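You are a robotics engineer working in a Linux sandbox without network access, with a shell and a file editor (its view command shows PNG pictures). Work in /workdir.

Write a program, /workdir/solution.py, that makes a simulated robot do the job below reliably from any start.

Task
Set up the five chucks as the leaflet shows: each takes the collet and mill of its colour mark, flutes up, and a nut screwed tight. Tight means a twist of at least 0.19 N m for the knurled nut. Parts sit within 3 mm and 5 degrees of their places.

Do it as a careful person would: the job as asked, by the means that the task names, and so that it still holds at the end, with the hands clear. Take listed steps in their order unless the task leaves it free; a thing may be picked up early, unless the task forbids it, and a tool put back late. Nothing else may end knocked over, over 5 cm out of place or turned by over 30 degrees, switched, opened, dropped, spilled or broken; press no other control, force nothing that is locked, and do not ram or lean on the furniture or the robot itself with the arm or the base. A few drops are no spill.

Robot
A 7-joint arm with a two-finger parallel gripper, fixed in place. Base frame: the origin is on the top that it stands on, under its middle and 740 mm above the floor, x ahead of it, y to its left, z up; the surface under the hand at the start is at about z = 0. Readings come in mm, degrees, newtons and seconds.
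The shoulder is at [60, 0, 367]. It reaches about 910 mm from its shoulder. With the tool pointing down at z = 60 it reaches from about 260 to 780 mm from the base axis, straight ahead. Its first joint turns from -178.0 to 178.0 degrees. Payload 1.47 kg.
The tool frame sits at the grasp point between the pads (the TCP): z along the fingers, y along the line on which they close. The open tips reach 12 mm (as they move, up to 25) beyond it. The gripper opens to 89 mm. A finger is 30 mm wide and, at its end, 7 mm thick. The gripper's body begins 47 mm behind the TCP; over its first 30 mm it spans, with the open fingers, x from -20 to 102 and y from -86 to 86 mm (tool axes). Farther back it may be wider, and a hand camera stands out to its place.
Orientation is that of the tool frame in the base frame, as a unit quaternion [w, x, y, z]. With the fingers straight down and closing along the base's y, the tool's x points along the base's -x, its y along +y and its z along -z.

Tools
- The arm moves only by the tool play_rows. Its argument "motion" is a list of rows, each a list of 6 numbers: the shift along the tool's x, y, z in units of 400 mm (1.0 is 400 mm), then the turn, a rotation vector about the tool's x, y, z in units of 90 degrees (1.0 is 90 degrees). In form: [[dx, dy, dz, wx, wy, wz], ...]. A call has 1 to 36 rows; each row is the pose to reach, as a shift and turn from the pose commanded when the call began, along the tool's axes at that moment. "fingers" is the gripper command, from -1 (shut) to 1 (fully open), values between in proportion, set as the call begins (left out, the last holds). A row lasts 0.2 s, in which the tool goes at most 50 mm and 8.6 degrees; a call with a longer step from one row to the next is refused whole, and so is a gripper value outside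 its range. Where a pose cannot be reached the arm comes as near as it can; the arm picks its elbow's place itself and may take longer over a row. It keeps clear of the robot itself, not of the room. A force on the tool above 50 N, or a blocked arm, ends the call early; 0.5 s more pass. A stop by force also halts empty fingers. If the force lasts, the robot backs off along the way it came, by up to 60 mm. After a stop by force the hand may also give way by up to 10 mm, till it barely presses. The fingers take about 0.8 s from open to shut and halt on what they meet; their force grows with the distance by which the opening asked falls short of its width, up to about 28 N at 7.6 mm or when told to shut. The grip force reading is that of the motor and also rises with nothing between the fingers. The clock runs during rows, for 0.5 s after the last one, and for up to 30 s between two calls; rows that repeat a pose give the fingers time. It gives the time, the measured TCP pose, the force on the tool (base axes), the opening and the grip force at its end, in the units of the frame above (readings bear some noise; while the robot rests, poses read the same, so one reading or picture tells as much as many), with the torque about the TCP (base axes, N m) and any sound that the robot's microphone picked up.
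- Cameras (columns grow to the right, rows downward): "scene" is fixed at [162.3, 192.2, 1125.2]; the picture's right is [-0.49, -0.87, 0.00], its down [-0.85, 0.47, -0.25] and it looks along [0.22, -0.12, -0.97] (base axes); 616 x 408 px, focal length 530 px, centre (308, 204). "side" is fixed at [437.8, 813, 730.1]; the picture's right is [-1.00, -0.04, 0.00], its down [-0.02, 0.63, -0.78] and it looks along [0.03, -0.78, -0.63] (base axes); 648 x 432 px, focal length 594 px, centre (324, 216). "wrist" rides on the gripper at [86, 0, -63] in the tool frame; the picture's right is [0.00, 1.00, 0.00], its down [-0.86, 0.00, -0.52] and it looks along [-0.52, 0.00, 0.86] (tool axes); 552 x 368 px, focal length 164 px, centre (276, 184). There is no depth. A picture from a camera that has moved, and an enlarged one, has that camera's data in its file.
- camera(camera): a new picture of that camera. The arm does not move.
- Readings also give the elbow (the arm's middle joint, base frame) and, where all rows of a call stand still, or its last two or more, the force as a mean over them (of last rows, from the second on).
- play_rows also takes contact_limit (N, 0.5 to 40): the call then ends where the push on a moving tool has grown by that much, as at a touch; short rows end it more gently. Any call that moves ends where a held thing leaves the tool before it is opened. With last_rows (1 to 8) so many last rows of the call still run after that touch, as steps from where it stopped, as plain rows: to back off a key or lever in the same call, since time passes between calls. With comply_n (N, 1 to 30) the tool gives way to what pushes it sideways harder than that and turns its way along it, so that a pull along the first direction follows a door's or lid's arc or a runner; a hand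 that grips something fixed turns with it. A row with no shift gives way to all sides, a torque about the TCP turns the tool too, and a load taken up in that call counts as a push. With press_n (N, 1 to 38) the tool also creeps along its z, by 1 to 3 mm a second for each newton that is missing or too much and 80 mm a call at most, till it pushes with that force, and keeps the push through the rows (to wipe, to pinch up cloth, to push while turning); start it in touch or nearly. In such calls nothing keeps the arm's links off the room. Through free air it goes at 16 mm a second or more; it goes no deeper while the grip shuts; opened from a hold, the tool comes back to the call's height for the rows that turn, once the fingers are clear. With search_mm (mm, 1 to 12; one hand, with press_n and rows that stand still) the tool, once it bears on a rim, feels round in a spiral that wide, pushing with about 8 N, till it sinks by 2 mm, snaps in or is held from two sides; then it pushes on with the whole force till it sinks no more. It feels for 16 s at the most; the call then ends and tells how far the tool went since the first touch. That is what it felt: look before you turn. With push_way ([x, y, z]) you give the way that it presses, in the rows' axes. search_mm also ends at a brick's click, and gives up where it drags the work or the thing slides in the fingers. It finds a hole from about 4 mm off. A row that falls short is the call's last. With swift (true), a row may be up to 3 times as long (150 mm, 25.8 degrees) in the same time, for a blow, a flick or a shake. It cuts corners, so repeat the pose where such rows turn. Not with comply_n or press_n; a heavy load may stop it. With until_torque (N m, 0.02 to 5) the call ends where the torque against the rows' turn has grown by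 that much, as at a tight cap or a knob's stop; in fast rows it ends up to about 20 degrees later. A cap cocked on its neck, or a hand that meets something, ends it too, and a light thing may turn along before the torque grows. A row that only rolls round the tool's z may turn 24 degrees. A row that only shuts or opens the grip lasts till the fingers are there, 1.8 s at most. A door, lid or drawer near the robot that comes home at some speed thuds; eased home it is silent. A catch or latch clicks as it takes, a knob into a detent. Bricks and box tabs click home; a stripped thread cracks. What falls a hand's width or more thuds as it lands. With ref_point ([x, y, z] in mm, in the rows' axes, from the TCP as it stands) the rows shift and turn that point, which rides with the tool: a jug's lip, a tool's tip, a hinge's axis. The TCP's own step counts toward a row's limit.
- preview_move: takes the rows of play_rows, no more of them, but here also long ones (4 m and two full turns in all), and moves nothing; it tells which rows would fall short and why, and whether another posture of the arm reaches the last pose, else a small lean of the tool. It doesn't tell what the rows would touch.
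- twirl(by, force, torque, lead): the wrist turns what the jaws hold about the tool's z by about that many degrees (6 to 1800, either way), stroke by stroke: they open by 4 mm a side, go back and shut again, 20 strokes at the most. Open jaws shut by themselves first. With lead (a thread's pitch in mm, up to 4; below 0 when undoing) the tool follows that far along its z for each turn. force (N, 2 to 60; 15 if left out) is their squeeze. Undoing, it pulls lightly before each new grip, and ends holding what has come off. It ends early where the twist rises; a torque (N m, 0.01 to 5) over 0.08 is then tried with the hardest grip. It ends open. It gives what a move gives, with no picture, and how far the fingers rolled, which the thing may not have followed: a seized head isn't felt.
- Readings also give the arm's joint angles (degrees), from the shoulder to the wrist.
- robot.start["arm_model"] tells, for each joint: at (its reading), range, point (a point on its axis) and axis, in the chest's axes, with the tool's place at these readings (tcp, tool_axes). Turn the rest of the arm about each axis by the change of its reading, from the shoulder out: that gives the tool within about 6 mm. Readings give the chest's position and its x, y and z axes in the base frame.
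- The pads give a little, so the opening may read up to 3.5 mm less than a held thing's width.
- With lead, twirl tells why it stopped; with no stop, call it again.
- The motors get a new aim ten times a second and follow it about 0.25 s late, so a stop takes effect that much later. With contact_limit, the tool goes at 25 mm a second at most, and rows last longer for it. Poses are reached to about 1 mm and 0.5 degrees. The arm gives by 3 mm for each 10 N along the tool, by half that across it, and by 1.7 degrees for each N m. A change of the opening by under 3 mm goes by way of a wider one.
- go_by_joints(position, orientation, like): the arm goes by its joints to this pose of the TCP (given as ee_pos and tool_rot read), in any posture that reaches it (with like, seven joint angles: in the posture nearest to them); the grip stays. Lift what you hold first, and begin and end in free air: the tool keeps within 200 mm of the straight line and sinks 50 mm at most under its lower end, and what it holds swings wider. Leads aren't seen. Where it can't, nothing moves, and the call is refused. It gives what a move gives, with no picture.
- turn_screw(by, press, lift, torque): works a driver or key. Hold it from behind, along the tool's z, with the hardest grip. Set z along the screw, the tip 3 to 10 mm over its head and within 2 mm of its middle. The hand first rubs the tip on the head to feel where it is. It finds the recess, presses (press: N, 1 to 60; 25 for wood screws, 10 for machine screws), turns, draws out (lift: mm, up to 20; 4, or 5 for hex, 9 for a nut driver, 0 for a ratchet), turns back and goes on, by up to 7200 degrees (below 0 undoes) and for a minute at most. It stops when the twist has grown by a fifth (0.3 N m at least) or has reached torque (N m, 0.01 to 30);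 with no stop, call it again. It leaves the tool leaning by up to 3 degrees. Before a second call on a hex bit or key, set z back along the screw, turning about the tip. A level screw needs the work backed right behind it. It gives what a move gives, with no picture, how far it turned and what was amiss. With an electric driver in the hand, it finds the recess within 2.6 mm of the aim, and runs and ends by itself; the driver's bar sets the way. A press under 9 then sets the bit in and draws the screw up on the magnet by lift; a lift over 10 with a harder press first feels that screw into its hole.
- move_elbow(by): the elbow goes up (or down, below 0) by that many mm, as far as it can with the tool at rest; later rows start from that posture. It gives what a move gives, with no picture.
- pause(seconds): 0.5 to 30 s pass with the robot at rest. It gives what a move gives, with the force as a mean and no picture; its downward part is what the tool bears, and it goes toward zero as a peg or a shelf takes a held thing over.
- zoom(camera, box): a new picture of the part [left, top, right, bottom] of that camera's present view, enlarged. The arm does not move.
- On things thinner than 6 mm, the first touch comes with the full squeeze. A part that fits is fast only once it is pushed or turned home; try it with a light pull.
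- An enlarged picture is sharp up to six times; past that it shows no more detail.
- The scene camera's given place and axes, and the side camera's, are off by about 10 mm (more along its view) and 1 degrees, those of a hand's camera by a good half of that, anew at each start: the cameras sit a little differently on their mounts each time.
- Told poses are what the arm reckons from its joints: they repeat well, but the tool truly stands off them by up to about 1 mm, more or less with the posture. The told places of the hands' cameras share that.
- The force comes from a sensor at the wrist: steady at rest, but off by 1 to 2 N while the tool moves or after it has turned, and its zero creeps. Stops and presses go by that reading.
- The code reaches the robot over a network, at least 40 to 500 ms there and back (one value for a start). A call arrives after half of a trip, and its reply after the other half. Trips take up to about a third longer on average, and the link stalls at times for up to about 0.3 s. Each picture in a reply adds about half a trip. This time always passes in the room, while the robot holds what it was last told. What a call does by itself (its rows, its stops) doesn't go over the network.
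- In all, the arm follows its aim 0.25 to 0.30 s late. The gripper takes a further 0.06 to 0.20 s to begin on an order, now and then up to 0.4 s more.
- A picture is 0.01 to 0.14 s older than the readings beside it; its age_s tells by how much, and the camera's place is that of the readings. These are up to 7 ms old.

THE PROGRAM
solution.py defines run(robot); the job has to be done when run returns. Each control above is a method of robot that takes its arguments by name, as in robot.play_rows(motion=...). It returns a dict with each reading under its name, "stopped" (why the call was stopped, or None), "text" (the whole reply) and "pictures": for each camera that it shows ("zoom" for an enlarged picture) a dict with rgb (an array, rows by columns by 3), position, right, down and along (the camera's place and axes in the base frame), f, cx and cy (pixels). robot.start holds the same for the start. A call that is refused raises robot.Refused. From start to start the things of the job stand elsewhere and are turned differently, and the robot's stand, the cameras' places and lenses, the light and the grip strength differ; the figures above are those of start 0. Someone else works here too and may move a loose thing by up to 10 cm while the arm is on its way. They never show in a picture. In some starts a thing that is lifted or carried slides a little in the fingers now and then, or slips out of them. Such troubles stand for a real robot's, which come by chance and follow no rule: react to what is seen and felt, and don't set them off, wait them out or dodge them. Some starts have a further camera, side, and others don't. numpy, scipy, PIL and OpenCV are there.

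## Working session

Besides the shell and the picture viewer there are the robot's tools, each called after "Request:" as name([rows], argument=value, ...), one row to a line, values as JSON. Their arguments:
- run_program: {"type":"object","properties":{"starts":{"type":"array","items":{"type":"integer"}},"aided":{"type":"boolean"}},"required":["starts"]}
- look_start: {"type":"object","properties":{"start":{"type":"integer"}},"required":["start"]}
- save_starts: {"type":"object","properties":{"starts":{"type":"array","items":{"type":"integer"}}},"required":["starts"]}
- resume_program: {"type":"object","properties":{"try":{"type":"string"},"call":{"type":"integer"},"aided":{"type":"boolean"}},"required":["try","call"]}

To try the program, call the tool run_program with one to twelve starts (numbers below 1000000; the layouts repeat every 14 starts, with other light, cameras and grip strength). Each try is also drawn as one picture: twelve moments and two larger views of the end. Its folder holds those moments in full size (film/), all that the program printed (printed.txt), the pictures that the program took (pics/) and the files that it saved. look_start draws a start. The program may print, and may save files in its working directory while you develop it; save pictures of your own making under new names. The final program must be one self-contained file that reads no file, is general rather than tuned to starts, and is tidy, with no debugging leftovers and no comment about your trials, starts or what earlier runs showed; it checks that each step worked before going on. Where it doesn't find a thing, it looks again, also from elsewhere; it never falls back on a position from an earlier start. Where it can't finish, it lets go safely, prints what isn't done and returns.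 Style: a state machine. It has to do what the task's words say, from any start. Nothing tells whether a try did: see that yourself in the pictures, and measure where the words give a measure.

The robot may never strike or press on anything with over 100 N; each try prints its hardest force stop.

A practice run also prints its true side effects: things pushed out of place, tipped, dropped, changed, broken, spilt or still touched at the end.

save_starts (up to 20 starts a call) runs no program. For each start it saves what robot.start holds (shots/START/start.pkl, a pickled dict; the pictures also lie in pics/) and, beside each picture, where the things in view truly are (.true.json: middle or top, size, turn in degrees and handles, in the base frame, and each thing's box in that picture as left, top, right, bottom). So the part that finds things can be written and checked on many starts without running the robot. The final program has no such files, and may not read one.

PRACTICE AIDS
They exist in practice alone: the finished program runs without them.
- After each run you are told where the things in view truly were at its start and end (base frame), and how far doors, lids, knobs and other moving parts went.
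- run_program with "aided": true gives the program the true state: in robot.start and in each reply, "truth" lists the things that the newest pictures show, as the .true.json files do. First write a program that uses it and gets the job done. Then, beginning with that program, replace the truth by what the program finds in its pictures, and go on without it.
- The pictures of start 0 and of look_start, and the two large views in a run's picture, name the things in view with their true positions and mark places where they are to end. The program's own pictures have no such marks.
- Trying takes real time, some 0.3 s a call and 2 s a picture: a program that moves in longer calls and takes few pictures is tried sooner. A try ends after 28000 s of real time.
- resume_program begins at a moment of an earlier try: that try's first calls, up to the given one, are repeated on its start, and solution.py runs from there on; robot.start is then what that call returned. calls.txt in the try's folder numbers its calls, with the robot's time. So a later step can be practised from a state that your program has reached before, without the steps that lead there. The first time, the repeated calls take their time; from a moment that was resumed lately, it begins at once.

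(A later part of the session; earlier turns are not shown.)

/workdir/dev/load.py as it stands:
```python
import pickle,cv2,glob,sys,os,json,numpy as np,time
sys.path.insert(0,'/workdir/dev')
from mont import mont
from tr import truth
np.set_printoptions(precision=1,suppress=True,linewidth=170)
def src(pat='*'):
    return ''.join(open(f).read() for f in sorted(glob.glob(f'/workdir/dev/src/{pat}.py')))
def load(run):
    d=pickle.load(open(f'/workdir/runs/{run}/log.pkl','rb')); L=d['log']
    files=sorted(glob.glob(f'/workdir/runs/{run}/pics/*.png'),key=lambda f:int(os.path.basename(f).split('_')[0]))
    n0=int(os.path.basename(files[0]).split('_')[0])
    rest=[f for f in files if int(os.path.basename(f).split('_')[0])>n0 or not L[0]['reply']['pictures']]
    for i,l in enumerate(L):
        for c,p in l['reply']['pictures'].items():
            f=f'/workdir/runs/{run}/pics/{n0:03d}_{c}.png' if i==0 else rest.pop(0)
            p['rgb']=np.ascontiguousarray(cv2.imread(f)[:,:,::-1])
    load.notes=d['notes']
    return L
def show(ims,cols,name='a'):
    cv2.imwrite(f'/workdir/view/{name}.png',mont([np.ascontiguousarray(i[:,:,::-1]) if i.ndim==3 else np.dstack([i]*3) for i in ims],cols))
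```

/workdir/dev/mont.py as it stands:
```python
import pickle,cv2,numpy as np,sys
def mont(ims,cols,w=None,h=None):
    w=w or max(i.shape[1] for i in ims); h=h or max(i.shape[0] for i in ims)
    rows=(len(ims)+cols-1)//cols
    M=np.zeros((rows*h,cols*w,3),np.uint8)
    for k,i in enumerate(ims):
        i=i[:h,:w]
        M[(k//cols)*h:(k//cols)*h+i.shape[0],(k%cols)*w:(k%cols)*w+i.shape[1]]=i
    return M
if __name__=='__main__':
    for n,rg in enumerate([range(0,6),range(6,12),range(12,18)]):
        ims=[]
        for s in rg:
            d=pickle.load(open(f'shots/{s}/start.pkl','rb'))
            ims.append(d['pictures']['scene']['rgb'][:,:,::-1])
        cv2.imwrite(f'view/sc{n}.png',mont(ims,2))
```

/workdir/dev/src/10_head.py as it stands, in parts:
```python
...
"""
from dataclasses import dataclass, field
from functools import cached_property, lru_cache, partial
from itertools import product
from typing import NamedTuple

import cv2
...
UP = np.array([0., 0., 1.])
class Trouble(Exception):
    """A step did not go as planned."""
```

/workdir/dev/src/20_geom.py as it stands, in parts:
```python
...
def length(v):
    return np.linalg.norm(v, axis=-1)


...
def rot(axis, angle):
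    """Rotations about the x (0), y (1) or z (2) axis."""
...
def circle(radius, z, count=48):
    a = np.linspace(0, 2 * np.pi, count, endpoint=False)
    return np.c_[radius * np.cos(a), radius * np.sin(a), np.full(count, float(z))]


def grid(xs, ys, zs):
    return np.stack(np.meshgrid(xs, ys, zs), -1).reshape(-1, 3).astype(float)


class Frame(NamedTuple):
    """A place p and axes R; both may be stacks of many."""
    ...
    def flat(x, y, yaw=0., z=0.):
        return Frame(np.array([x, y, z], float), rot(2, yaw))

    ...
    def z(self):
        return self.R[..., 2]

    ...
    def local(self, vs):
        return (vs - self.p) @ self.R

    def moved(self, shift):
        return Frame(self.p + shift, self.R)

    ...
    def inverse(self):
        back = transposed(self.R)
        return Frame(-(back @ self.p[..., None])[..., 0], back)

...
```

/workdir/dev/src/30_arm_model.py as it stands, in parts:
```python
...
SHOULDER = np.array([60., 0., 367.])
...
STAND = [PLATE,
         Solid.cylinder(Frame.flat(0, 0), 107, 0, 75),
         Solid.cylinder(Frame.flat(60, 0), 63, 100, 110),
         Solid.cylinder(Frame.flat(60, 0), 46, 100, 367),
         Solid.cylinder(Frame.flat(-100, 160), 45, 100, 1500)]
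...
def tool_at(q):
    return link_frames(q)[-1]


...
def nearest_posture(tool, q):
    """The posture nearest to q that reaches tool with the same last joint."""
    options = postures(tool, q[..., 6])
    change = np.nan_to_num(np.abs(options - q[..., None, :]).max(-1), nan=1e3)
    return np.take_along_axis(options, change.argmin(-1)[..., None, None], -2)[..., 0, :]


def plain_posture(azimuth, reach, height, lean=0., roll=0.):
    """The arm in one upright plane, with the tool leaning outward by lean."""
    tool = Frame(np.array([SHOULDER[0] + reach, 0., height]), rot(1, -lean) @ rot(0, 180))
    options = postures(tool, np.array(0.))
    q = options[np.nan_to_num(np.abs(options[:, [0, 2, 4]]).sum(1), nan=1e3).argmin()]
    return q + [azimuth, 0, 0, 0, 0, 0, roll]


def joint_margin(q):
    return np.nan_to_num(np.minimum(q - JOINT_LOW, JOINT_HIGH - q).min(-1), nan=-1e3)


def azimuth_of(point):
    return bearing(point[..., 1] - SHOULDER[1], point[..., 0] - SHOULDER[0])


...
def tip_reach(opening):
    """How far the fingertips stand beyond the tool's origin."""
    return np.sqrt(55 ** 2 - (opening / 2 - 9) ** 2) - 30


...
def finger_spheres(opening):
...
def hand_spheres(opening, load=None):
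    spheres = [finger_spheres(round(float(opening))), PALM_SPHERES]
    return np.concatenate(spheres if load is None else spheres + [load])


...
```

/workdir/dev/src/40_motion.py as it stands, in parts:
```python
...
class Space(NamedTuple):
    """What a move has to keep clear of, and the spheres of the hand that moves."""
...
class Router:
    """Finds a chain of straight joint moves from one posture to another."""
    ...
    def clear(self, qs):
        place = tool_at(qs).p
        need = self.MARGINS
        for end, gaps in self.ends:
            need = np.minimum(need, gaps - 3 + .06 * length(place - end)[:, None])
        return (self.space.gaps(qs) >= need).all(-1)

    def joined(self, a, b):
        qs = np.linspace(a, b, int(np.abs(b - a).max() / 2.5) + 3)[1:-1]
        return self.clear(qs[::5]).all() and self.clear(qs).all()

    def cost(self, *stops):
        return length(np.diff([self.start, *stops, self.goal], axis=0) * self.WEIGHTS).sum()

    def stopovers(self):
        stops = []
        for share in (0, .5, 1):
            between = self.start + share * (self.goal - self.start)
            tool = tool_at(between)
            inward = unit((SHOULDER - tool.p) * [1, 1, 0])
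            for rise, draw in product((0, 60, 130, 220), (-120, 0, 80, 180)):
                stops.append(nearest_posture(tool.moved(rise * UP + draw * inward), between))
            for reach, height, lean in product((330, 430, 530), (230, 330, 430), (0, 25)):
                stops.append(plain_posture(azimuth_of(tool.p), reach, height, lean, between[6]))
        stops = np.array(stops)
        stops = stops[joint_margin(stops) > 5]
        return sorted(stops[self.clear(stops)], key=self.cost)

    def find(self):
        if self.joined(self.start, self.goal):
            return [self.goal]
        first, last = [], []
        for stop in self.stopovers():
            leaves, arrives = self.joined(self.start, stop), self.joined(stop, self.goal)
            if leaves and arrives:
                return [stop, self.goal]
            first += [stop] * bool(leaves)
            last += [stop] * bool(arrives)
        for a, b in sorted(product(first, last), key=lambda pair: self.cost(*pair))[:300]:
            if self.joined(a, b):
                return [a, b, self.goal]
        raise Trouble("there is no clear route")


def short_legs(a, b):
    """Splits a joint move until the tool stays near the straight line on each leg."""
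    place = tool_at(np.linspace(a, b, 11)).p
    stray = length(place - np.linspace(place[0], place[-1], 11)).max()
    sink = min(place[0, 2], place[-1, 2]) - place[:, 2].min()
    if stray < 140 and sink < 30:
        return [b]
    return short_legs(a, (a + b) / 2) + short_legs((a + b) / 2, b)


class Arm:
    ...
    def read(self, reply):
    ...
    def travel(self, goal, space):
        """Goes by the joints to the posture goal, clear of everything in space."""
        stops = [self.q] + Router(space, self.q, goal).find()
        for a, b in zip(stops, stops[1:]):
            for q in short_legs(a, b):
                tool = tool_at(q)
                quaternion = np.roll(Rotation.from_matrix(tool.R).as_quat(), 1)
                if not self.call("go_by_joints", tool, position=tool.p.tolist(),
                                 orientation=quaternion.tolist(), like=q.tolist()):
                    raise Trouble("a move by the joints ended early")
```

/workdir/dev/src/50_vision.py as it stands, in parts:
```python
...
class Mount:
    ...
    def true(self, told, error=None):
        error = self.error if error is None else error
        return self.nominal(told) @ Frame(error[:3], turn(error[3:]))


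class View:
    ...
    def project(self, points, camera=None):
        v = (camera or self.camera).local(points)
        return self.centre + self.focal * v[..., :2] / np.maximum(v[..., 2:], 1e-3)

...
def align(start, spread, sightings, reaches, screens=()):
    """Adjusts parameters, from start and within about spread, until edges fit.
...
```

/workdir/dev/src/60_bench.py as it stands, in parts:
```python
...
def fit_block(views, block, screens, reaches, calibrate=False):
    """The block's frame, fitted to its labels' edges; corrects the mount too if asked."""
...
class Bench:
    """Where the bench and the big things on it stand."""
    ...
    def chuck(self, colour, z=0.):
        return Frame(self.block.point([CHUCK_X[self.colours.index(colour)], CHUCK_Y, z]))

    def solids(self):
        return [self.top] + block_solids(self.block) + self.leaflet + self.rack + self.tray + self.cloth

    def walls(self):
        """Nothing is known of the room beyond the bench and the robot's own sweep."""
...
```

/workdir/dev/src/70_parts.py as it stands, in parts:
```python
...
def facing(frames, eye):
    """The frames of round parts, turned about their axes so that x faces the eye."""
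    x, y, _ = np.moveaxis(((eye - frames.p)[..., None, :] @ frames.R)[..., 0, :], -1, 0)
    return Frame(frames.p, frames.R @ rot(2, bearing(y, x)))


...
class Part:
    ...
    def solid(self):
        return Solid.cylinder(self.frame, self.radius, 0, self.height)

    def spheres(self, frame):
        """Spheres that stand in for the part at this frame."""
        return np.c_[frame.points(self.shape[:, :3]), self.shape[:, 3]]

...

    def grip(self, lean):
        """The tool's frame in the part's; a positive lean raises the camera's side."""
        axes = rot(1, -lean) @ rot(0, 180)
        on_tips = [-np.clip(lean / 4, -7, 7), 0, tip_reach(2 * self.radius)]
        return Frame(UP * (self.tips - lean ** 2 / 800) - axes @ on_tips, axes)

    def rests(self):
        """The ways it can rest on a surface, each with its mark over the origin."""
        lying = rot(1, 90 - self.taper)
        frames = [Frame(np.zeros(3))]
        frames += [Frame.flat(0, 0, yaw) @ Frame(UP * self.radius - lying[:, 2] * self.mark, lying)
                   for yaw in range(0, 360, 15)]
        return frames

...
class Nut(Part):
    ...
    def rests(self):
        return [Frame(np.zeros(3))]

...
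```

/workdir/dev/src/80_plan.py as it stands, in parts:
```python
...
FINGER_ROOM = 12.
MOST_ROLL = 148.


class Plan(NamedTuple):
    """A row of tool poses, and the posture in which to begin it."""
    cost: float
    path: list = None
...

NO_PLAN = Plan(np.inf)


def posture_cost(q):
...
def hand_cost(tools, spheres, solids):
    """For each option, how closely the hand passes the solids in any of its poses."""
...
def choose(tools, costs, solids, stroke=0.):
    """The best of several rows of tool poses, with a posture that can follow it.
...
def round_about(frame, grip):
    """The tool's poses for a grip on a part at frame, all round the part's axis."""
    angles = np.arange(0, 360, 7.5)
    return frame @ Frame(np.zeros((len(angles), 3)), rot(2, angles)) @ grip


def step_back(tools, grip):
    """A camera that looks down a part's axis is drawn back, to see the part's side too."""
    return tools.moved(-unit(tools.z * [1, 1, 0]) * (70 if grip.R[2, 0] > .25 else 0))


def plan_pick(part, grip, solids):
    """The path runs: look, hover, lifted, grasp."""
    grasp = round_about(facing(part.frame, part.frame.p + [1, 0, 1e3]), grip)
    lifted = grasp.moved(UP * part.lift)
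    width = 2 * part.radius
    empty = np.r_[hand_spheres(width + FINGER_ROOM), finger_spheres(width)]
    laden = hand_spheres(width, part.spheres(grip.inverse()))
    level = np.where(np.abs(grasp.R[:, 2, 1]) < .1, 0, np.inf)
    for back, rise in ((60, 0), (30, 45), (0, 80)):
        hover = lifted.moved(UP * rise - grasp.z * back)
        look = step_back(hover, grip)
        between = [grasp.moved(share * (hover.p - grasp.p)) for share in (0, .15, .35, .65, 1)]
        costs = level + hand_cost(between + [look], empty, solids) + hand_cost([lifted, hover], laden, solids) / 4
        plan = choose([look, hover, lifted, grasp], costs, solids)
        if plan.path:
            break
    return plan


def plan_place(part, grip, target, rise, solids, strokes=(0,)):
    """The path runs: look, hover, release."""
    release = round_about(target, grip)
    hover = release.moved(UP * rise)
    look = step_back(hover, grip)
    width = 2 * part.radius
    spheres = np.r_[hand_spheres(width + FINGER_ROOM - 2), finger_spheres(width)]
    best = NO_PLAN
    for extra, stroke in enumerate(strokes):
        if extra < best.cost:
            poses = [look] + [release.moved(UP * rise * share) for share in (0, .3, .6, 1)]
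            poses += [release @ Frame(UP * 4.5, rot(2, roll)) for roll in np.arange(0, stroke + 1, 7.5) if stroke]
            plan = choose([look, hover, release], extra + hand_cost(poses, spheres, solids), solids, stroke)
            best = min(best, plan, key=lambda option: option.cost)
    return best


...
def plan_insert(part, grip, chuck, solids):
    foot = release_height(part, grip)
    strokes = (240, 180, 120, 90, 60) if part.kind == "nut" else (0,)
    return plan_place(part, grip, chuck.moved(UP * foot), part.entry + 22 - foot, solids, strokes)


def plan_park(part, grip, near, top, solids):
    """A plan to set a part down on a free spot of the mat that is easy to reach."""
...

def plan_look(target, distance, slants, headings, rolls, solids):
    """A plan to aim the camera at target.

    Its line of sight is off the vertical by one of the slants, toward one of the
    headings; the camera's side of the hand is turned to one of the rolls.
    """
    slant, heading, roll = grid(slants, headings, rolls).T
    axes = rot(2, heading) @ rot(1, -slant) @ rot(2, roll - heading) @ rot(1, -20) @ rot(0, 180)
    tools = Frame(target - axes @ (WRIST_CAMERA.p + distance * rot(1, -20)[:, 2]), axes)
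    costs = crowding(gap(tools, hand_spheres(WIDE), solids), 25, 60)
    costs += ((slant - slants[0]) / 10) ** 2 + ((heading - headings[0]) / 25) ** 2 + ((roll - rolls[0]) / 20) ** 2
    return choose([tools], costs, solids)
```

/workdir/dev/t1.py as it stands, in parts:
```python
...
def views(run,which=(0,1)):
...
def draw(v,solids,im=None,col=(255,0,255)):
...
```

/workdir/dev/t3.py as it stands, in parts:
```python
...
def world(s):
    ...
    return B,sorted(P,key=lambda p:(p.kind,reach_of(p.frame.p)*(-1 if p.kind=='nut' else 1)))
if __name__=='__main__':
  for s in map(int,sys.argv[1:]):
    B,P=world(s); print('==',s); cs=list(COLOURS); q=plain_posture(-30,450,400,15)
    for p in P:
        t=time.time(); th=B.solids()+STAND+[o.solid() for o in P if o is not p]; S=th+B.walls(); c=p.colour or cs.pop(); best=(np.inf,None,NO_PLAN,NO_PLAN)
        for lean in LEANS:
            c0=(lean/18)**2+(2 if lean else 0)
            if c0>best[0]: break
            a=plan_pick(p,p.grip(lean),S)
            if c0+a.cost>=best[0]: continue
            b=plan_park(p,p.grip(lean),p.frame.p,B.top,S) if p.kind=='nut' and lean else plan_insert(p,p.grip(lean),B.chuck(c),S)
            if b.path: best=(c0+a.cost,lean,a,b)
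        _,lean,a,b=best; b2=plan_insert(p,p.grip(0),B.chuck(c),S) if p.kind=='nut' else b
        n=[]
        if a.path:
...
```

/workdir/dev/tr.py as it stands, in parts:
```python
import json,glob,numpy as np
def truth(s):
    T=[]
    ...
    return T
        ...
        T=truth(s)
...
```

View /workdir/start0/pics/000_side.png

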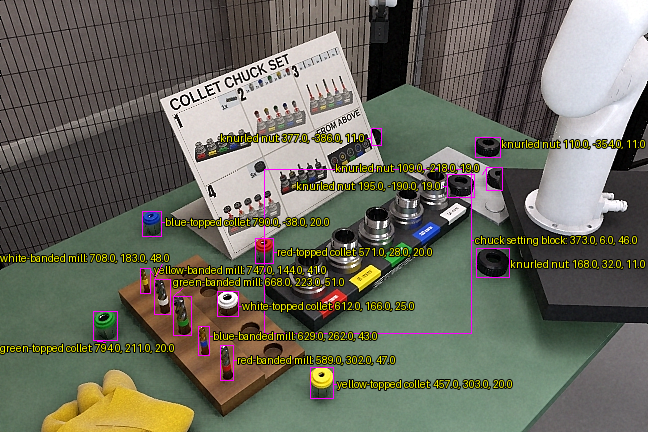

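View /workdir/start0/pics/000_scene.png

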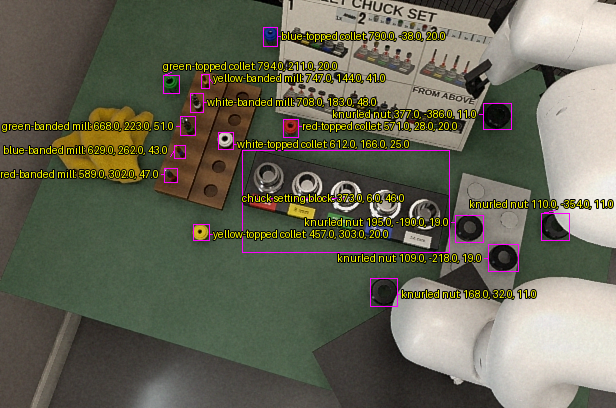

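```bash
cd /workdir/dev && ls /tmp/bench*.pkl; (OMP_NUM_THREADS=1 timeout 560 python t3.py 0 1 2 3 4 5 > /tmp/a.txt 2>&1 &) ; OMP_NUM_THREADS=1 timeout 560 python t3.py 6 8 9 10 12 13 > /tmp/b.txt 2>&1; sleep 10; cat /tmp/a.txt /tmp/b.txt
```

```text
/tmp/bench0.pkl
/tmp/bench1.pkl
/tmp/bench10.pkl
/tmp/bench12.pkl
/tmp/bench13.pkl
/tmp/bench2.pkl
/tmp/bench3.pkl
/tmp/bench4.pkl
/tmp/bench5.pkl
/tmp/bench6.pkl
/tmp/bench8.pkl
/tmp/bench9.pkl
== 6
   green collet [776.  62.   0.] lean 52 pick 14.9 place 6.8 [ 38.7  73.8 -18.5  51.  -35.7  70.3 116. ] green 6.8 0 [1, 2] t1
   white collet [866. 100.   0.] lean 38 pick 1.2 place 8.1 [ 37.6  53.5 -29.6  97.8  -5.1   1.9  45.5] white 8.1 0 [2, 3] t2
   white mill [743. 219.   5.] lean 10 pick 0.3 place 5.3 [17.8 49.   0.3 72.9 -0.9 48.2  3.5] white 5.3 0 [1, 1] t1
   yellow mill [783. 179.   5.] lean 10 pick 0.1 place 0.2 [13.5 56.4  0.7 59.6 -0.4 54.  -1. ] yellow 0.2 0 [1, 1] t1
   nut [ 107. -199.    8.] lean -20 pick 4.8 place 1.2 [-93.6  -0.9  17.5 160.3  -0.2  40.5  -1. ] red 2.5 240 [2, 1] t3
== 8
   blue collet [ 108. -148.    0.] lean -30 pick 5.1 place 3.1 [-86.4  -1.2  13.1 158.6   1.4  52.5   0.5] blue 3.1 0 [1, 2] t3
   green collet [532. -70.   0.] lean -10 pick 0.4 place 3.4 [  2.   25.5  -7.4 117.4  -5.   44.8 -38.5] green 3.4 0 [2, 3] t2
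   red mill [193.   16.    5.5] lean -30 pick 2.9 place 0.6 [ 35.4 -16.7 -17.7 162.7 -11.3  63.6  -2.5] red 0.6 0 [1, 2] t2
   blue mill [249.  20.   5.] lean -20 pick 1.6 place 0.4 [ 14.9 -17.3  -6.3 161.4  -4.7  55.8  -2.5] blue 0.4 0 [1, 2] t2
   green mill [305.  24.   5.] lean -10 pick 1.3 place 0.2 [ -1.9 -17.7   8.3 161.4   3.1  46.2  -4. ] green 0.2 0 [2, 1] t1
   nut [ 400. -727.    5.] lean 30 pick 1.4 place 1.5 [-84.8  52.2  18.4  93.1   4.1  10.1 -35.5] white 2.2 240 [1, 2] t3
   nut [ 224. -746.    5.] lean 20 pick 1.4 place 1.2 [-69.9  45.9  -6.   95.9  -3.9  19.2  20. ] blue 4.2 120 [2, 1] t3
== 9
   blue collet [770.  13.   0.] lean 0 pick 4.1 place 9.9 [  7.2  66.4 -14.3  47.1  14.1  67.9   3.5] blue 9.9 0 [2, 'X'] t3
   white collet [761. 225.   0.] lean 10 pick 0.0 place 10.0 [ 16.3  58.6   0.4  63.    4.3  49.1 -23.5] white 10.0 0 [1, 1] t1
   blue mill [629. 262.   5.] lean 0 pick 0.1 place 5.8 [25.1 39.5 -0.5 86.1  0.4 54.3  2. ] blue 5.8 0 [1, 1] t0
   white mill [708. 183.   5.] lean 0 pick 0.3 place 7.5 [16.2 50.1 -0.6 67.8  0.6 62.1  0.5] white 7.5 0 [1, 2] t0
   nut [ 138. -152.    8.] lean -30 pick 5.8 place 1.6 [-57.7   5.   -7.  155.9   2.6  49.1   0.5] red 2.5 240 [2, 1] t7
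== 10
   white collet [507. 314.   0.] lean 0 pick 0.1 place 11.1 [ 37.9  30.3  -2.9 110.3   2.3  39.5  48.5] white 11.1 0 [1, 1] t0
   red collet [770.   8.   0.] lean 20 pick 0.8 place 4.5 [ 19.5  59.6  -9.6  61.6 -13.6  59.7  96.5] red 4.5 0 [1, 1] t1
   blue collet [790. 233.   0.] lean 20 pick 0.1 place 7.2 [23.5 43.2 -4.4 96.4 -4.2 21.  17. ] blue 7.2 0 [1, 2] t1
   white mill [708. 183.   5.] lean 0 pick 0.3 place 7.7 [16.2 50.1 -0.6 67.8  0.6 62.1  0.5] white 7.7 0 [1, 1] t0
   nut [ 110. -167.    8.] lean -20 pick 6.8 place 1.2 [-96.5  -6.3  21.6 166.3   7.4  39.7   0.5] red 2.6 240 [2, 1] t6
== 12
   white collet [552. 389.   0.] lean 0 pick 0.0 place 11.1 [38.8 43.8 -0.6 86.8  0.6 49.4 45.5] white 11.1 0 [1, 1] t0
   blue collet [785.  54.   0.] lean -30 pick 4.8 place 3.1 [ 18.5  63.9  -6.6  57.  -28.2  58.8 -82. ] blue 3.1 0 [1, 2] t2
   red collet [828.  16.   0.] lean 30 pick 4.5 place 3.5 [ 36.4  61.  -33.   74.2  -0.4  40.1  74. ] red 3.5 0 [2, 2] t2
   white mill [744. 237.   5.] lean 10 pick 0.3 place 5.2 [18.8 50.6  0.2 70.   0.6 49.4 -4. ] white 5.2 0 [1, 1] t1
   yellow mill [785. 199.   5.] lean 10 pick 0.8 place 0.2 [15.3 58.7  0.2 55.5 -0.3 55.8  0.5] yellow 0.2 0 [1, 1] t1
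   nut [ 385. -349.    0.] lean 0 pick 0.4 place 9.9 [-46.2  23.9  -0.8 127.    0.6  29.1  -2.5] white 9.9 240 ['X'] t5
   nut [ 131. -213.    8.] lean -10 pick 4.7 place 0.8 [-72.2  -7.2   0.3 167.4   1.1  29.8   2. ] yellow 4.8 240 [1, 1] t4
   nut [218.  72.   0.] lean -20 pick 2.7 place 1.2 [ 21.7  -3.7   2.2 166.3   1.1  37.4   0.5] red 2.5 240 [2, 1] t5
== 13
   white collet [ 650. -540.    0.] lean None pick inf place inf None white inf 0.0 [] t1
   green mill [ 730. -265.    5.] lean 10 pick 0.4 place 0.3 [-20.7  49.7  -1.2  71.5   1.   48.8   0.5] green 0.3 0 [1, 1] t1
   white mill [ 730. -321.    5.] lean 10 pick 0.3 place 4.4 [-25.   55.8  -0.5  60.6  -0.5  53.6   5. ] white 4.4 0 [1, 2] t1
   yellow mill [ 730. -377.    5.] lean 20 pick 0.1 place 1.1 [-28.4  38.   -0.9  97.    0.5  25.    0.5] yellow 1.1 0 [1, 1] t1
   nut [  15. -212.    8.] lean -10 pick 5.1 place 0.8 [-119.1   -9.    18.6  168.8    7.2   29.9   -2.5] yellow 4.2 120 [1, 1] t4
   nut [  98. -175.    8.] lean -20 pick 6.7 place 1.2 [-132.8   -8.9   50.2  166.1   21.5   40.7    2. ] red 2.5 240 [1, 1] t6
```

```bash
sleep 20; cat /tmp/a.txt
```

```text
== 0
   blue collet [790. -38.   0.] lean -30 pick 1.4 place 3.1 [ 11.2  59.9  -7.2  65.  -29.7  51.3 -86.5] blue 3.1 0 [2, 3] t4
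   green collet [794. 211.   0.] lean 20 pick 0.1 place 6.1 [ 29.3  45.1 -10.1  92.8  -6.9  25.4  36.5] green 6.1 0 [2, 2] t1
   white mill [708. 183.   5.] lean 0 pick 0.3 place 6.5 [16.2 50.1 -0.6 67.8  0.6 62.1  0.5] white 6.5 0 [1, 1] t0
   nut [ 195. -190.    8.] lean -10 pick 4.6 place 0.8 [-57.   -6.4  -0.8 166.7   8.4  29.1  17. ] green 4.2 240 [2, 1] t5
   nut [ 109. -218.    8.] lean -10 pick 4.8 place 0.8 [-89.2  -7.6  13.2 167.6   3.   29.8  -4. ] yellow 4.2 120 [1, 1] t4
   nut [168.  32.   0.] lean -30 pick 5.1 place 1.5 [-23.1  -1.6  39.4 167.1   2.2  44.2  -1. ] red 2.5 240 [2, 1] t6
== 1
   green collet [291.  75.   0.] lean -10 pick 1.3 place 3.5 [ 47.3 -10.7 -27.3 164.7 -18.   34.8 -16. ] green 3.5 0 [1, 2] t2
   white collet [414. 292.   0.] lean 0 pick 0.0 place 11.1 [ 39.6  17.6  -0.  131.1   0.   31.4  24.5] white 11.1 0 [1, 1] t0
   blue collet [831. 108.   0.] lean 20 pick 0.0 place 7.1 [14.2 45.1 -5.3 93.2  0.  22.2 11. ] blue 7.1 0 [1, 2] t2
   white mill [708. 183.   5.] lean 0 pick 0.3 place 7.6 [16.2 50.1 -0.6 67.8  0.6 62.1  0.5] white 7.6 0 [1, 2] t1
   nut [ 138. -152.    8.] lean -30 pick 6.1 place 1.6 [-54.8   4.6 -15.9 156.7   9.3  48.8   3.5] red 2.5 240 [2, 1] t6
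== 2
   blue mill [ 724. -272.    5.] lean 10 pick 0.1 place 0.9 [-22.6  49.    0.4  72.8  -0.5  48.2   0.5] blue 0.9 0 [1, 1] t1
   green mill [ 731. -328.    5.] lean 10 pick 0.4 place 0.2 [-26.5  57.1   0.4  58.4   0.4  54.5  -4. ] green 0.2 0 [1, 1] t1
   white mill [ 738. -383.    5.] lean 20 pick 0.3 place 3.0 [-28.8  39.7  -0.7  94.1   0.4  26.2   0.5] white 3.0 0 [1, 2] t1
   yellow mill [ 745. -439.    5.] lean 30 pick 0.1 place 2.2 [-35.2  42.    2.4  97.    1.8  11.2  -5.5] yellow 2.2 0 [2, 2] t1
   nut [ 266. -112.    0.] lean -10 pick 1.7 place 0.8 [-17.2  -3.4 -12.  165.5  -1.2  27.9   2. ] red 2.5 240 [2, 1] t3
== 3
   red collet [777. 188.   0.] lean None pick inf place inf None red inf 0.0 [] t1
   white collet [803.  34.   0.] lean 10 pick 0.8 place 4.2 [  9.7  60.7 -11.4  60.2  10.2  50.2   6.5] white 4.2 0 [1, 2] t1
   blue collet [817. -52.   0.] lean 30 pick 3.0 place 6.8 [ 35.5  57.6 -36.3  84.3   3.9  32.4  66.5] blue 6.8 0 [2, 'X'] t4
   nut [265. -84.   0.] lean -20 pick 1.3 place 1.3 [ -8.5   3.7 -13.5 157.    1.5  39.5  -1. ] yellow 6.3 120 [2, 1] t4
   nut [176. -18.   0.] lean -30 pick 3.4 place 1.7 [ 38.3  -0.8 -46.7 166.2  -1.5  44.4   0.5] red 3.6 240 [1, 1] t6
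== 4
   green collet [789.  20.   0.] lean None pick inf place inf None green inf 0.0 [] t1
   white collet [849. 263.   0.] lean 38 pick 5.6 place 7.9 [ 44.   54.6 -25.4  94.1  -1.8   1.4  36.5] white 7.9 0 [2, 2] t2
   white mill [743. 219.   5.] lean 10 pick 0.3 place 4.9 [17.8 49.   0.3 72.9 -0.9 48.2  3.5] white 4.9 0 [1, 1] t1
   yellow mill [783. 179.   5.] lean 10 pick 0.1 place 0.3 [13.5 56.4  0.7 59.6 -0.4 54.  -1. ] yellow 0.3 0 [1, 2] t1
   nut [ 369. -294.    0.] lean -10 pick 0.9 place 0.8 [-48.6  21.2   1.2 130.3  12.5  35.6  39.5] white 8.8 240 [2, 1] t4
   nut [ 175. -105.    8.] lean -20 pick 7.9 place 1.2 [  8.3 -13.9 -47.2 170.2 -26.5  41.7   2. ] yellow 4.6 240 [2, 1] t6
   nut [188.  70.   0.] lean -30 pick 2.3 place 1.5 [ 37.3   3.5 -11.1 160.7   3.4  45.9   0.5] red 2.5 240 [2, 1] t5
== 5
   green collet [868. 123.   0.] lean 30 pick 1.6 place 7.1 [10.  48.  -1.3 94.7 -0.1  7.3  2. ] green 7.1 0 [1, 2] t1
   red mill [595.  285.    5.5] lean 0 pick 0.2 place 7.5 [29.  35.6 -1.2 92.7  0.9 51.7 -2.5] red 7.5 0 [1, 2] t1
   yellow mill [764. 137.   5.] lean 10 pick 0.1 place 4.4 [12.2 49.  -1.5 72.9  0.6 48.2  3.5] yellow 4.4 0 [1, 1] t1
   nut [248. 156.   0.] lean -10 pick 1.4 place 0.8 [ 23.8  -1.9  16.8 163.6  -0.5  28.1  -4. ] yellow 9.4 120 [1, 1] t4
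   nut [ 138. -152.    8.] lean -30 pick 5.2 place 1.6 [-54.8   4.6 -15.9 156.7   9.3  48.8   3.5] red 10.3 240 [2, 1] t9
```

```bash
cd /workdir/dev && cat > v1.py <<'EOF'
from t3 import *
ims=[]
for s,c in ((3,'red'),(4,'green'),(13,'white'),(6,'green')):
    B,P=world(s); p=[x for x in P if x.kind=='collet' and x.colour==c][0]
    V,m=views(f'008_start{s}',(0,1,2))
    T=truth(s)[0]; b=B.block
    def si(v): return [(w,m.true(w.told,v[3:]),b@Frame.flat(*v[:3]),label_edges) for w in V]
    B2=Bench(V); fit_block(V,B2.block,B.screens,(12,7,4,2),True)
    x,sh=align(np.r_[0,0,0,m.error*0],np.array([.05,.05,.3,6,6,6,.7,.7,.7]),si,(16,12,7,4,2),B.screens); m.error=x[3:]
    print(s,'in leaflet frame',B.leaflet[1].frame.local(p.frame.p),'shoulder',B.leaflet[1].frame.local(SHOULDER),'rack',B.rack[0].frame.local(p.frame.p))
    v=min(V,key=lambda v:length(v.project(p.frame.p)-np.array(v.rgb.shape[1::-1])/2)/v.focal)
    ims.append(draw(v,B.leaflet+B.rack+[o.solid() for o in P]))
show(ims,2)
EOF
python v1.py
```

```text
3 in leaflet frame [-410.2 -105.9    0. ] shoulder [ 230.7 -478.3  367. ] rack [-122.9  -87.6    0. ]
4 in leaflet frame [-254.5   29.     0. ] shoulder [ 287.7 -458.7  367. ] rack [-229.9   74.4    0. ]
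13 in leaflet frame [-272.7   47.2    0. ] shoulder [ 339.5 -467.5  367. ] rack [-272.    38.3    0. ]
6 in leaflet frame [-256.3    4.2    0. ] shoulder [ 283.9 -469.9  367. ] rack [-193.4   48.5    0. ]
```

View /workdir/view/a.png

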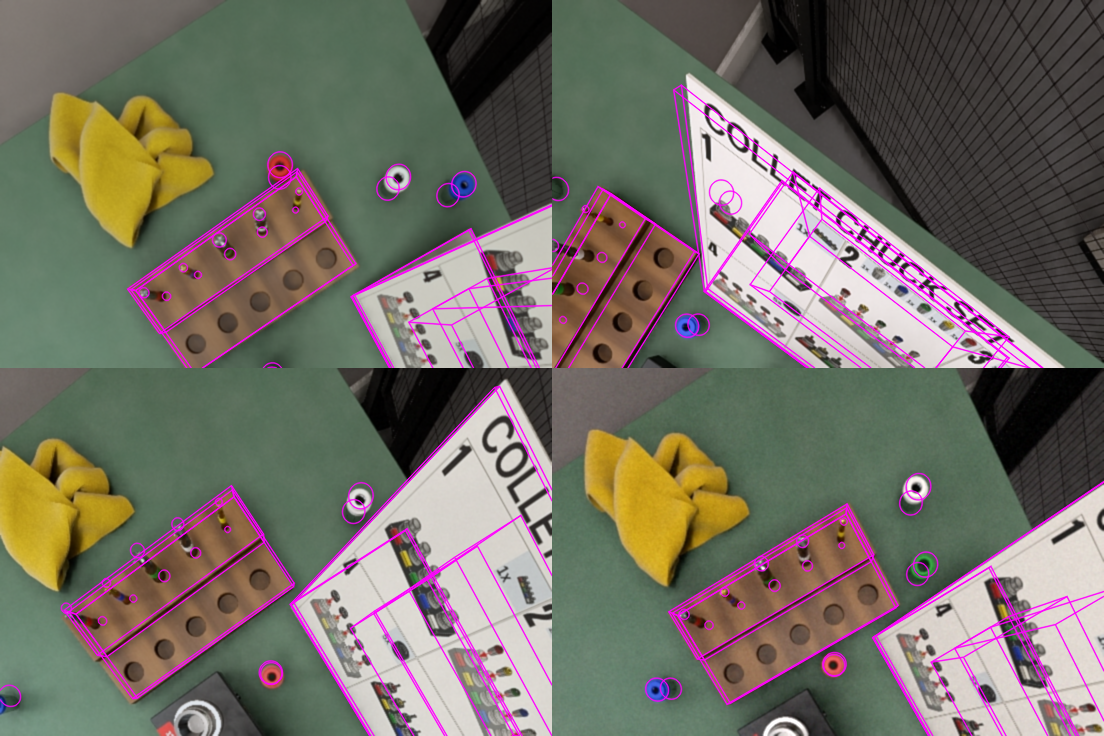

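```bash
cd /workdir/dev && python - <<'EOF'
import re
def sub(f,a,b):
    s=open(f).read(); assert s.count(a)==1,(f,a,s.count(a)); open(f,'w').write(s.replace(a,b))
def between(f,a,b,new):
    s=open(f).read(); i=s.index(a); j=s.index(b,i) if b else len(s); open(f,'w').write(s[:i]+new+s[j:])
open('ed.py','w').write('''import glob
def path(f): return glob.glob(f"/workdir/dev/src/{f}*.py")[0] if isinstance(f,int) else f
def sub(f,a,b):
    f=path(f); s=open(f).read(); assert s.count(a)==1,(f,a,s.count(a)); open(f,'w').write(s.replace(a,b))
def between(f,a,b,new):
    f=path(f); s=open(f).read(); assert s.count(a)==1,(f,a,s.count(a)); i=s.index(a); j=s.index(b,i+1) if b else len(s); open(f,'w').write(s[:i]+new+s[j:])
''')
from ed import *
between(40,"    def cost(self, *stops):","def short_legs",'''    def cost(self, *stops):
        return length(np.diff(stops, axis=0) * self.WEIGHTS).sum()

    def stopovers(self):
        """Postures by which a route may go: the likely ones first, then scattered ones."""
        likely, scattered, chance = [], [], np.random.default_rng(0)
        for share in (0, .5, 1):
            between = self.start + share * (self.goal - self.start)
            tool = tool_at(between)
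            outward = rot(2, azimuth_of(tool.p))
            for shift in grid((120, 0, -80, -180), (0, -100, 100), (0, 60, 130, 220)):
                likely.append(nearest_posture(tool.moved(outward @ shift), between))
            for reach, height, lean in product((330, 430, 530), (230, 330, 430), (0, 25)):
                likely.append(plain_posture(azimuth_of(tool.p), reach, height, lean, between[6]))
            scattered += list(between + chance.normal(0, 12, (100, 7)) / self.WEIGHTS)
        for stops in map(np.array, (likely, scattered)):
            stops = stops[joint_margin(stops) > 5]
            yield from sorted(stops[self.clear(stops)], key=lambda stop: self.cost(self.start, stop, self.goal))

    def extend(self, ways, stop):
        """Leads one of the known ways from an end on to stop, if that can be done."""
        for way in ways[:1] + sorted(ways[1:], key=lambda way: self.cost(way[-1], stop))[:2]:
            if self.joined(way[-1], stop):
                ways.append(way + [stop])
                return ways[-1]
        return None

    def straighten(self, stops):
        for k in range(len(stops) - 1, 1, -1):
            if self.joined(stops[0], stops[k]):
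                return stops[:1] + self.straighten(stops[k:])
        return stops[:1] + self.straighten(stops[1:]) if stops else []

    def find(self):
        if self.joined(self.start, self.goal):
            return [self.start, self.goal]
        ways_out, ways_in = [[self.start]], [[self.goal]]
        for stop in self.stopovers():
            out, back = self.extend(ways_out, stop), self.extend(ways_in, stop)
            if out and back:
                return self.straighten(out + back[-2::-1])
        raise Trouble("there is no clear route")


''')
sub(40,"stops = [self.q] + Router(space, self.q, goal).find()","stops = Router(space, self.q, goal).find()")
between(70,"    def grip(self, lean):","    def rests(self):",'''    def grip(self, lean=0., higher=0.):
        """The tool's frame in the part's; a positive lean raises the camera's side."""
        axes = rot(1, -lean) @ rot(0, 180)
        on_tips = [-np.clip(lean / 4, -7, 7), 0, tip_reach(2 * self.radius)]
        return Frame(UP * (self.tips + higher - lean ** 2 / 800) - axes @ on_tips, axes)

''')
between(80,"def plan_pick(","def plan_place(",'''def plan_pick(part, grip, solids):
    """The path runs: look, hover, lifted, grasp."""
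    width = 2 * part.radius
    empty = np.r_[hand_spheres(width + FINGER_ROOM), finger_spheres(width)]
    laden = hand_spheres(width, part.spheres(grip.inverse()) - [0, 0, 0, 3])
    grasps = round_about(facing(part.frame, part.frame.p + [1, 0, 1e3]), grip)
    free = np.flatnonzero((np.abs(grasps.R[:, 2, 1]) < .1) & np.isfinite(hand_cost([grasps], empty, solids)))
    best = NO_PLAN
    for extra, exits in EXITS:
        if len(free) and extra + 4 < best.cost:
            grasp, exits = grasps.pick(np.repeat(free, len(exits))), np.tile(exits, (len(free), 1))
            lifted = grasp.moved(UP * part.lift)
            hover = lifted.moved(exits[:, :3] - grasp.z * exits[:, 3:])
            look, poised = step_back(hover, grip), poised_at(part, grasp)
            passed = [look, grasp.moved(-8 * grasp.z), grasp] + [poised.moved(k / 3 * (hover.p - poised.p)) for k in range(4)]
            leaving = [lifted.moved(k / 2 * (hover.p - lifted.p)) for k in range(3)]
            costs = extra + hand_cost(passed, empty, solids) + hand_cost(leaving, laden, solids) / 4
            best = min(best, choose([look, hover, lifted, grasp], costs, solids), key=cost_of)
    return best


''')
sub(80,"MOST_ROLL = 148.\n",'''MOST_ROLL = 148.
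EXITS = [  # extra cost, and ways out from a grasp as a shift and a step back along the fingers
    (0, [(0, 0, 0, 60)]),
    (1, [(0, 0, 45, 30), (0, 0, 80, 0)]),
    (3, [(*way, 0) for way in circle(60, 45, 8)])]
''')
sub(80,"NO_PLAN = Plan(np.inf)\n",'NO_PLAN = Plan(np.inf)\ncost_of = attrgetter("cost")\n')
sub(80,"key=lambda option: option.cost","key=cost_of")
sub(80,"def plan_pick(",'''def poised_at(part, grasp):
    """The pose from which the open fingers slide along their length round a part."""
    return grasp.moved(-grasp.z * (part.height - part.tips + 10))


def plan_pick(''')
sub(80,"def plan_look(",'''def plan_transfer(part, chuck, top, solids):
    """The best grip on a part, with plans to pick it and to put it on its chuck.

    A nut has to be held squarely, so one that cannot be picked up so is only moved
    to a better spot; the last value tells whether that is the case.
    """
    best, least = None, np.inf
    for higher, lean in product((0, 3.5), LEANS):
        grip = part.grip(lean, higher)
        parking = part.kind == "nut" and (lean != 0 or part.frame.z[2] < .995)
        cost = (lean / 18) ** 2 + 2 * bool(lean) + 2 * higher + 5 * parking
        pick = plan_pick(part, grip, solids) if cost < least else NO_PLAN
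        if cost + pick.cost < least:
            place = plan_park(part, grip, part.frame.p, top, solids) if parking else plan_insert(part, grip, chuck, solids)
            if place.path:
                best, least = (grip, pick, place, parking), cost + pick.cost
    if best is None:
        raise Trouble(f"the hand cannot get at the {part}")
    return best


def plan_look(''')
sub(10,"from itertools import product\n","from itertools import product\nfrom operator import attrgetter\n")
sub(10,"from dataclasses import dataclass, field\n","from enum import Enum, auto\n")
s=open('t3.py').read(); i=s.index("if __name__")
open('t3.py','w').write(s[:i]+'''if __name__=='__main__':
  for s in map(int,sys.argv[1:]):
    B,P=world(s); print('==',s); cs=list(COLOURS); q=plain_posture(-30,450,400,15)
    for p in P:
        t=time.time(); th=B.solids()+STAND+[o.solid() for o in P if o is not p]; S=th+B.walls(); c=p.colour or cs.pop(); n=[]
        try:
            g,a,b,park=plan_transfer(p,B.chuck(c),B.top,S); t1=time.time()
            n.append(len(Router(Space(th+[p.solid()],B.walls(),hand_spheres(2*p.radius+12)),q,a.posture).find())-1)
            n.append(len(Router(Space(th,B.walls(),hand_spheres(2*p.radius,p.spheres(g.inverse()))),nearest_posture(a.path[1],a.posture),b.posture).find())-1); q=b.posture
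            lean=round(np.degrees(np.arcsin(g.R[2,0])))
            if abs(lean)>20 or a.cost>5 or time.time()-t>9 or max(n)>3: print('  ',p,p.frame.p[:2],'lean',lean,'hi %.0f'%(g.p-p.grip(lean).p)[2],'pick %.1f place %.1f'%(a.cost,b.cost),a.posture.round(),(a.path[1].p-a.path[2].p).round(),n,'t%.0f+%.0f'%(t1-t,time.time()-t1))
        except Trouble as e: print('  ',p,p.frame.p,e)
        p.frame=B.chuck(c,80.5 if p.kind=='nut' else 62)
''')
EOF
cat > par.sh <<'EOF'
#!/bin/bash
# usage: par.sh script.py args...  (splits args over 2 cpus)
s=$1; shift; export OMP_NUM_THREADS=1 OPENBLAS_NUM_THREADS=1
rm -f /tmp/par_*.txt
printf "%s\n" "$@" | xargs -P2 -I{} sh -c "python $s {} > /tmp/par_{}.txt 2>&1"
for a in "$@"; do cat /tmp/par_$a.txt; done
EOF
chmod +x par.sh; timeout 570 ./par.sh t3.py 0 3 4 6 9 12 13 1
```

```text
== 0
   blue collet [790. -38.] lean -30 hi 0 pick 1.5 place 3.1 [ 11.  60.  -7.  65. -30.  51. -86.] [-11.  28.  52.] [2, 2] t2+1
   nut [ 377. -386.] lean 0 hi 0 pick 3.1 place 8.2 [-51.  27.   0. 122.  -0.  31.  32.] [ 0.  0. 60.] [3, 4] t1+1
   nut [ 195. -190.] lean 0 hi 0 pick 7.2 place 4.2 [ -4. -24. -68. 173. -54.  27. -19.] [ 0.  0. 60.] [2, 2] t2+0
   nut [ 109. -218.] lean 0 hi 0 pick 8.5 place 4.2 [ 13. -14. -95. 165. -46.  19.  44.] [ 42. -42.  45.] [1, 1] t3+0
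   nut [168.  32.] lean -30 hi 0 pick 5.1 place 1.5 [-23.  -2.  39. 167.   2.  44.  -1.] [29.  8. 52.] [2, 1] t6+0
== 3
   red collet [777. 188.] lean 30 hi 0 pick 8.9 place 7.1 [ -9.  42.  19. 104.  29.  14. -68.] [-21. -21.  52.] [1, 1] t3+0
   blue collet [817. -52.] lean 30 hi 0 pick 3.0 place 6.8 [ 35.  58. -36.  84.   4.  32.  66.] [-18.  24.  52.] [3, 2] t2+1
   nut [ 200. -205.] lean 0 hi 0 pick 5.2 place 5.6 [-29. -12. -34. 173. -22.  18.  18.] [ 0.  0. 60.] [1, 2] t1+0
   nut [265. -84.] lean 0 hi 0 pick 6.6 place 6.3 [  38.   24.  -76.  156. -126.  -29.  -19.] [ 0.  0. 60.] [3, 3] t1+1
   nut [176. -18.] lean -30 hi 0 pick 3.4 place 1.7 [ 38.  -1. -47. 166.  -1.  44.   0.] [30. -4. 52.] [3, 1] t5+1
== 4
   green collet [789.  20.   0.] the hand cannot get at the green collet
   white collet [849. 263.] lean 38 hi 0 pick 5.9 place 7.9 [ 44.  55. -25.  94.  -2.   1.  36.] [-37.   0.  47.] [2, 3] t8+1
   nut [ 175. -105.] lean -20 hi 0 pick 7.7 place 1.2 [  8. -14. -47. 170. -27.  42.   2.] [20. -5. 56.] [3, 1] t9+0
   nut [188.  70.] lean -30 hi 0 pick 2.2 place 1.5 [ 37.   3. -11. 161.   3.  46.   0.] [28. 11. 52.] [3, 1] t6+0
== 6
   green collet [776.  62.] lean 38 hi 4 pick 10.5 place 6.6 [ 33.  73. -29.  42. -10.  73. 101.] [ 0.  0. 80.] [3, 2] t3+1
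   white collet [866. 100.] lean 38 hi 0 pick 1.2 place 8.1 [ 38.  54. -30.  98.  -5.   2.  46.] [-36.  10.  47.] [2, 4] t3+1
   nut [ 107. -199.] lean 0 hi 0 pick 11.0 place 2.5 [-146.   23.   85.  159.  128.  -29.  -73.] [ 0.  0. 60.] [2, 4] t5+1
== 9
   nut [ 329. -371.] lean 0 hi 0 pick 0.4 place 11.0 [-55.  21.   1. 131.  -1.  27.   6.] [ 0.  0. 60.] [4, 2] t2+1
   nut [ 138. -152.] lean -30 hi 0 pick 5.6 place 1.6 [-58.   5.  -7. 156.   3.  49.   0.] [ 11. -28.  52.] [2, 1] t15+0
== 12
   blue collet [785.  54.] lean -30 hi 0 pick 4.3 place 3.1 [ 19.  64.  -7.  57. -28.  59. -82.] [-11.  28.  52.] [1, 3] t2+0
   red collet [828.  16.] lean 38 hi 0 pick 2.4 place 3.8 [ 27.  56. -20.  73. -29.  42.  90.] [ 0.  0. 80.] [3, 3] t4+1
   nut [ 131. -213.] lean 0 hi 0 pick 8.4 place 4.8 [ 20.  -9. -95. 166. -35.  16.   4.] [ 42. -42.  45.] [1, 2] t4+0
   nut [218.  72.] lean 0 hi 0 pick 9.2 place 2.5 [  99.   19.  -92.  165. -128.  -24.  100.] [ 0.  0. 60.] [2, 2] t3+1
== 13
   white collet [ 650. -540.    0.] the hand cannot get at the white collet
   nut [  15. -212.] lean 0 hi 0 pick 9.1 place 4.2 [ -36.   25.  -82.  157. -126.  -31.   74.] [ 0.  0. 60.] [2, 2] t3+0
   nut [  98. -175.] lean -20 hi 0 pick 6.5 place 1.2 [-133.   -9.   50.  166.   22.   41.    2.] [ -5. -20.  56.] [2, 1] t9+0
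== 1
   nut [ 111. -239.] lean 0 hi 0 pick 5.6 place 4.2 [-114.  -14.   46.  173.   31.   20.   -8.] [ 0.  0. 60.] [2, 2] t1+0
   nut [ 138. -152.] lean -30 hi 0 pick 5.9 place 1.6 [-55.   5. -16. 157.   9.  49.   4.] [  4. -30.  52.] [2, 1] t8+0
```

```bash
cd /workdir/dev && python - <<'EOF'
from load import *
for s in range(0,20,2):
    d=pickle.load(open(f'/workdir/shots/{s}/start.pkl','rb')); w=d['pictures']['wrist']; print(s,w['rgb'].shape,round(w['f']),w['cx'],w['cy'],d['ee_pos'],list(d['pictures']),d['opening'])
L=load('008_start0'); print([(l['name'],list(l['reply']['pictures'])) for l in L[:5]]); print(L[1]['reply']['text'])
L=pickle.load(open('/workdir/runs/006_start7/log.pkl','rb'))
print(type(L),type(L[0]))
for l in L:
    r=l[-1] if not isinstance(l,dict) else l.get('reply',l)
    t=r.get('text','') if isinstance(r,dict) else ''
    if 'stopped' in t: print([x for x in t.split('\n') if 'stop' in x or 'torque' in x or 'sound' in x], r['stopped'])
EOF
```

```text
0 (368, 552, 3) 164 276.0 184.0 [377.7, -265.1, 319.4] ['scene', 'wrist', 'side'] 88.8
2 (368, 552, 3) 164 276.0 184.0 [456.9, 71.9, 359.1] ['scene', 'wrist', 'side'] 88.8
4 (368, 552, 3) 164 276.0 184.0 [459.1, -59.9, 372.3] ['scene', 'wrist', 'side'] 88.8
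6 (368, 552, 3) 164 276.0 184.0 [460.4, -51.8, 370.9] ['scene', 'wrist', 'side'] 88.8
8 (368, 552, 3) 164 276.0 184.0 [405.5, -297.1, 307.9] ['scene', 'wrist', 'side'] 88.9
10 (368, 552, 3) 164 276.0 184.0 [369.4, 101.7, 380.7] ['scene', 'wrist', 'side'] 88.8
12 (368, 552, 3) 164 276.0 184.0 [272.6, 320.0, 296.6] ['scene', 'wrist', 'side'] 88.8
14 (368, 552, 3) 164 276.0 184.0 [460.6, -48.1, 315.6] ['scene', 'wrist', 'side'] 88.7
16 (368, 552, 3) 164 276.0 184.0 [160.8, -459.9, 364.8] ['scene', 'wrist', 'side'] 88.9
18 (368, 552, 3) 164 276.0 184.0 [377.3, 314.6, 378.5] ['scene', 'wrist', 'side'] 88.8
[('start', ['scene', 'wrist', 'side']), ('play_rows', []), ('go_by_joints', []), ('zoom', ['zoom']), ('zoom', ['zoom'])]
time: 1.1
ee_pos: [377.5, -265.1, 380.2]
tool_rot: [0.0, 0.0, 1.0, 0.0]
force: [0.2, 0.2, 0.0]
wrist_torque: [-0.02, 0.01, 0.01]
opening: 88.8
grasp_force: 0.1
joint angles: [-46.8, -12.6, 6.3, 121.4, 1.5, 71.1, 138.9]
elbow: [54.9, 12.9, 663.9]
joints allow a turn about the tool's z of: [40.0, -320.0]
chest position: [-0.1, 0.0, 367.2]
chest axes: [[1.0, 0.0, 0.0], [0.0, 1.0, 0.0], [0.0, 0.0, 1.0]]
<class 'list'> <class 'dict'>
```

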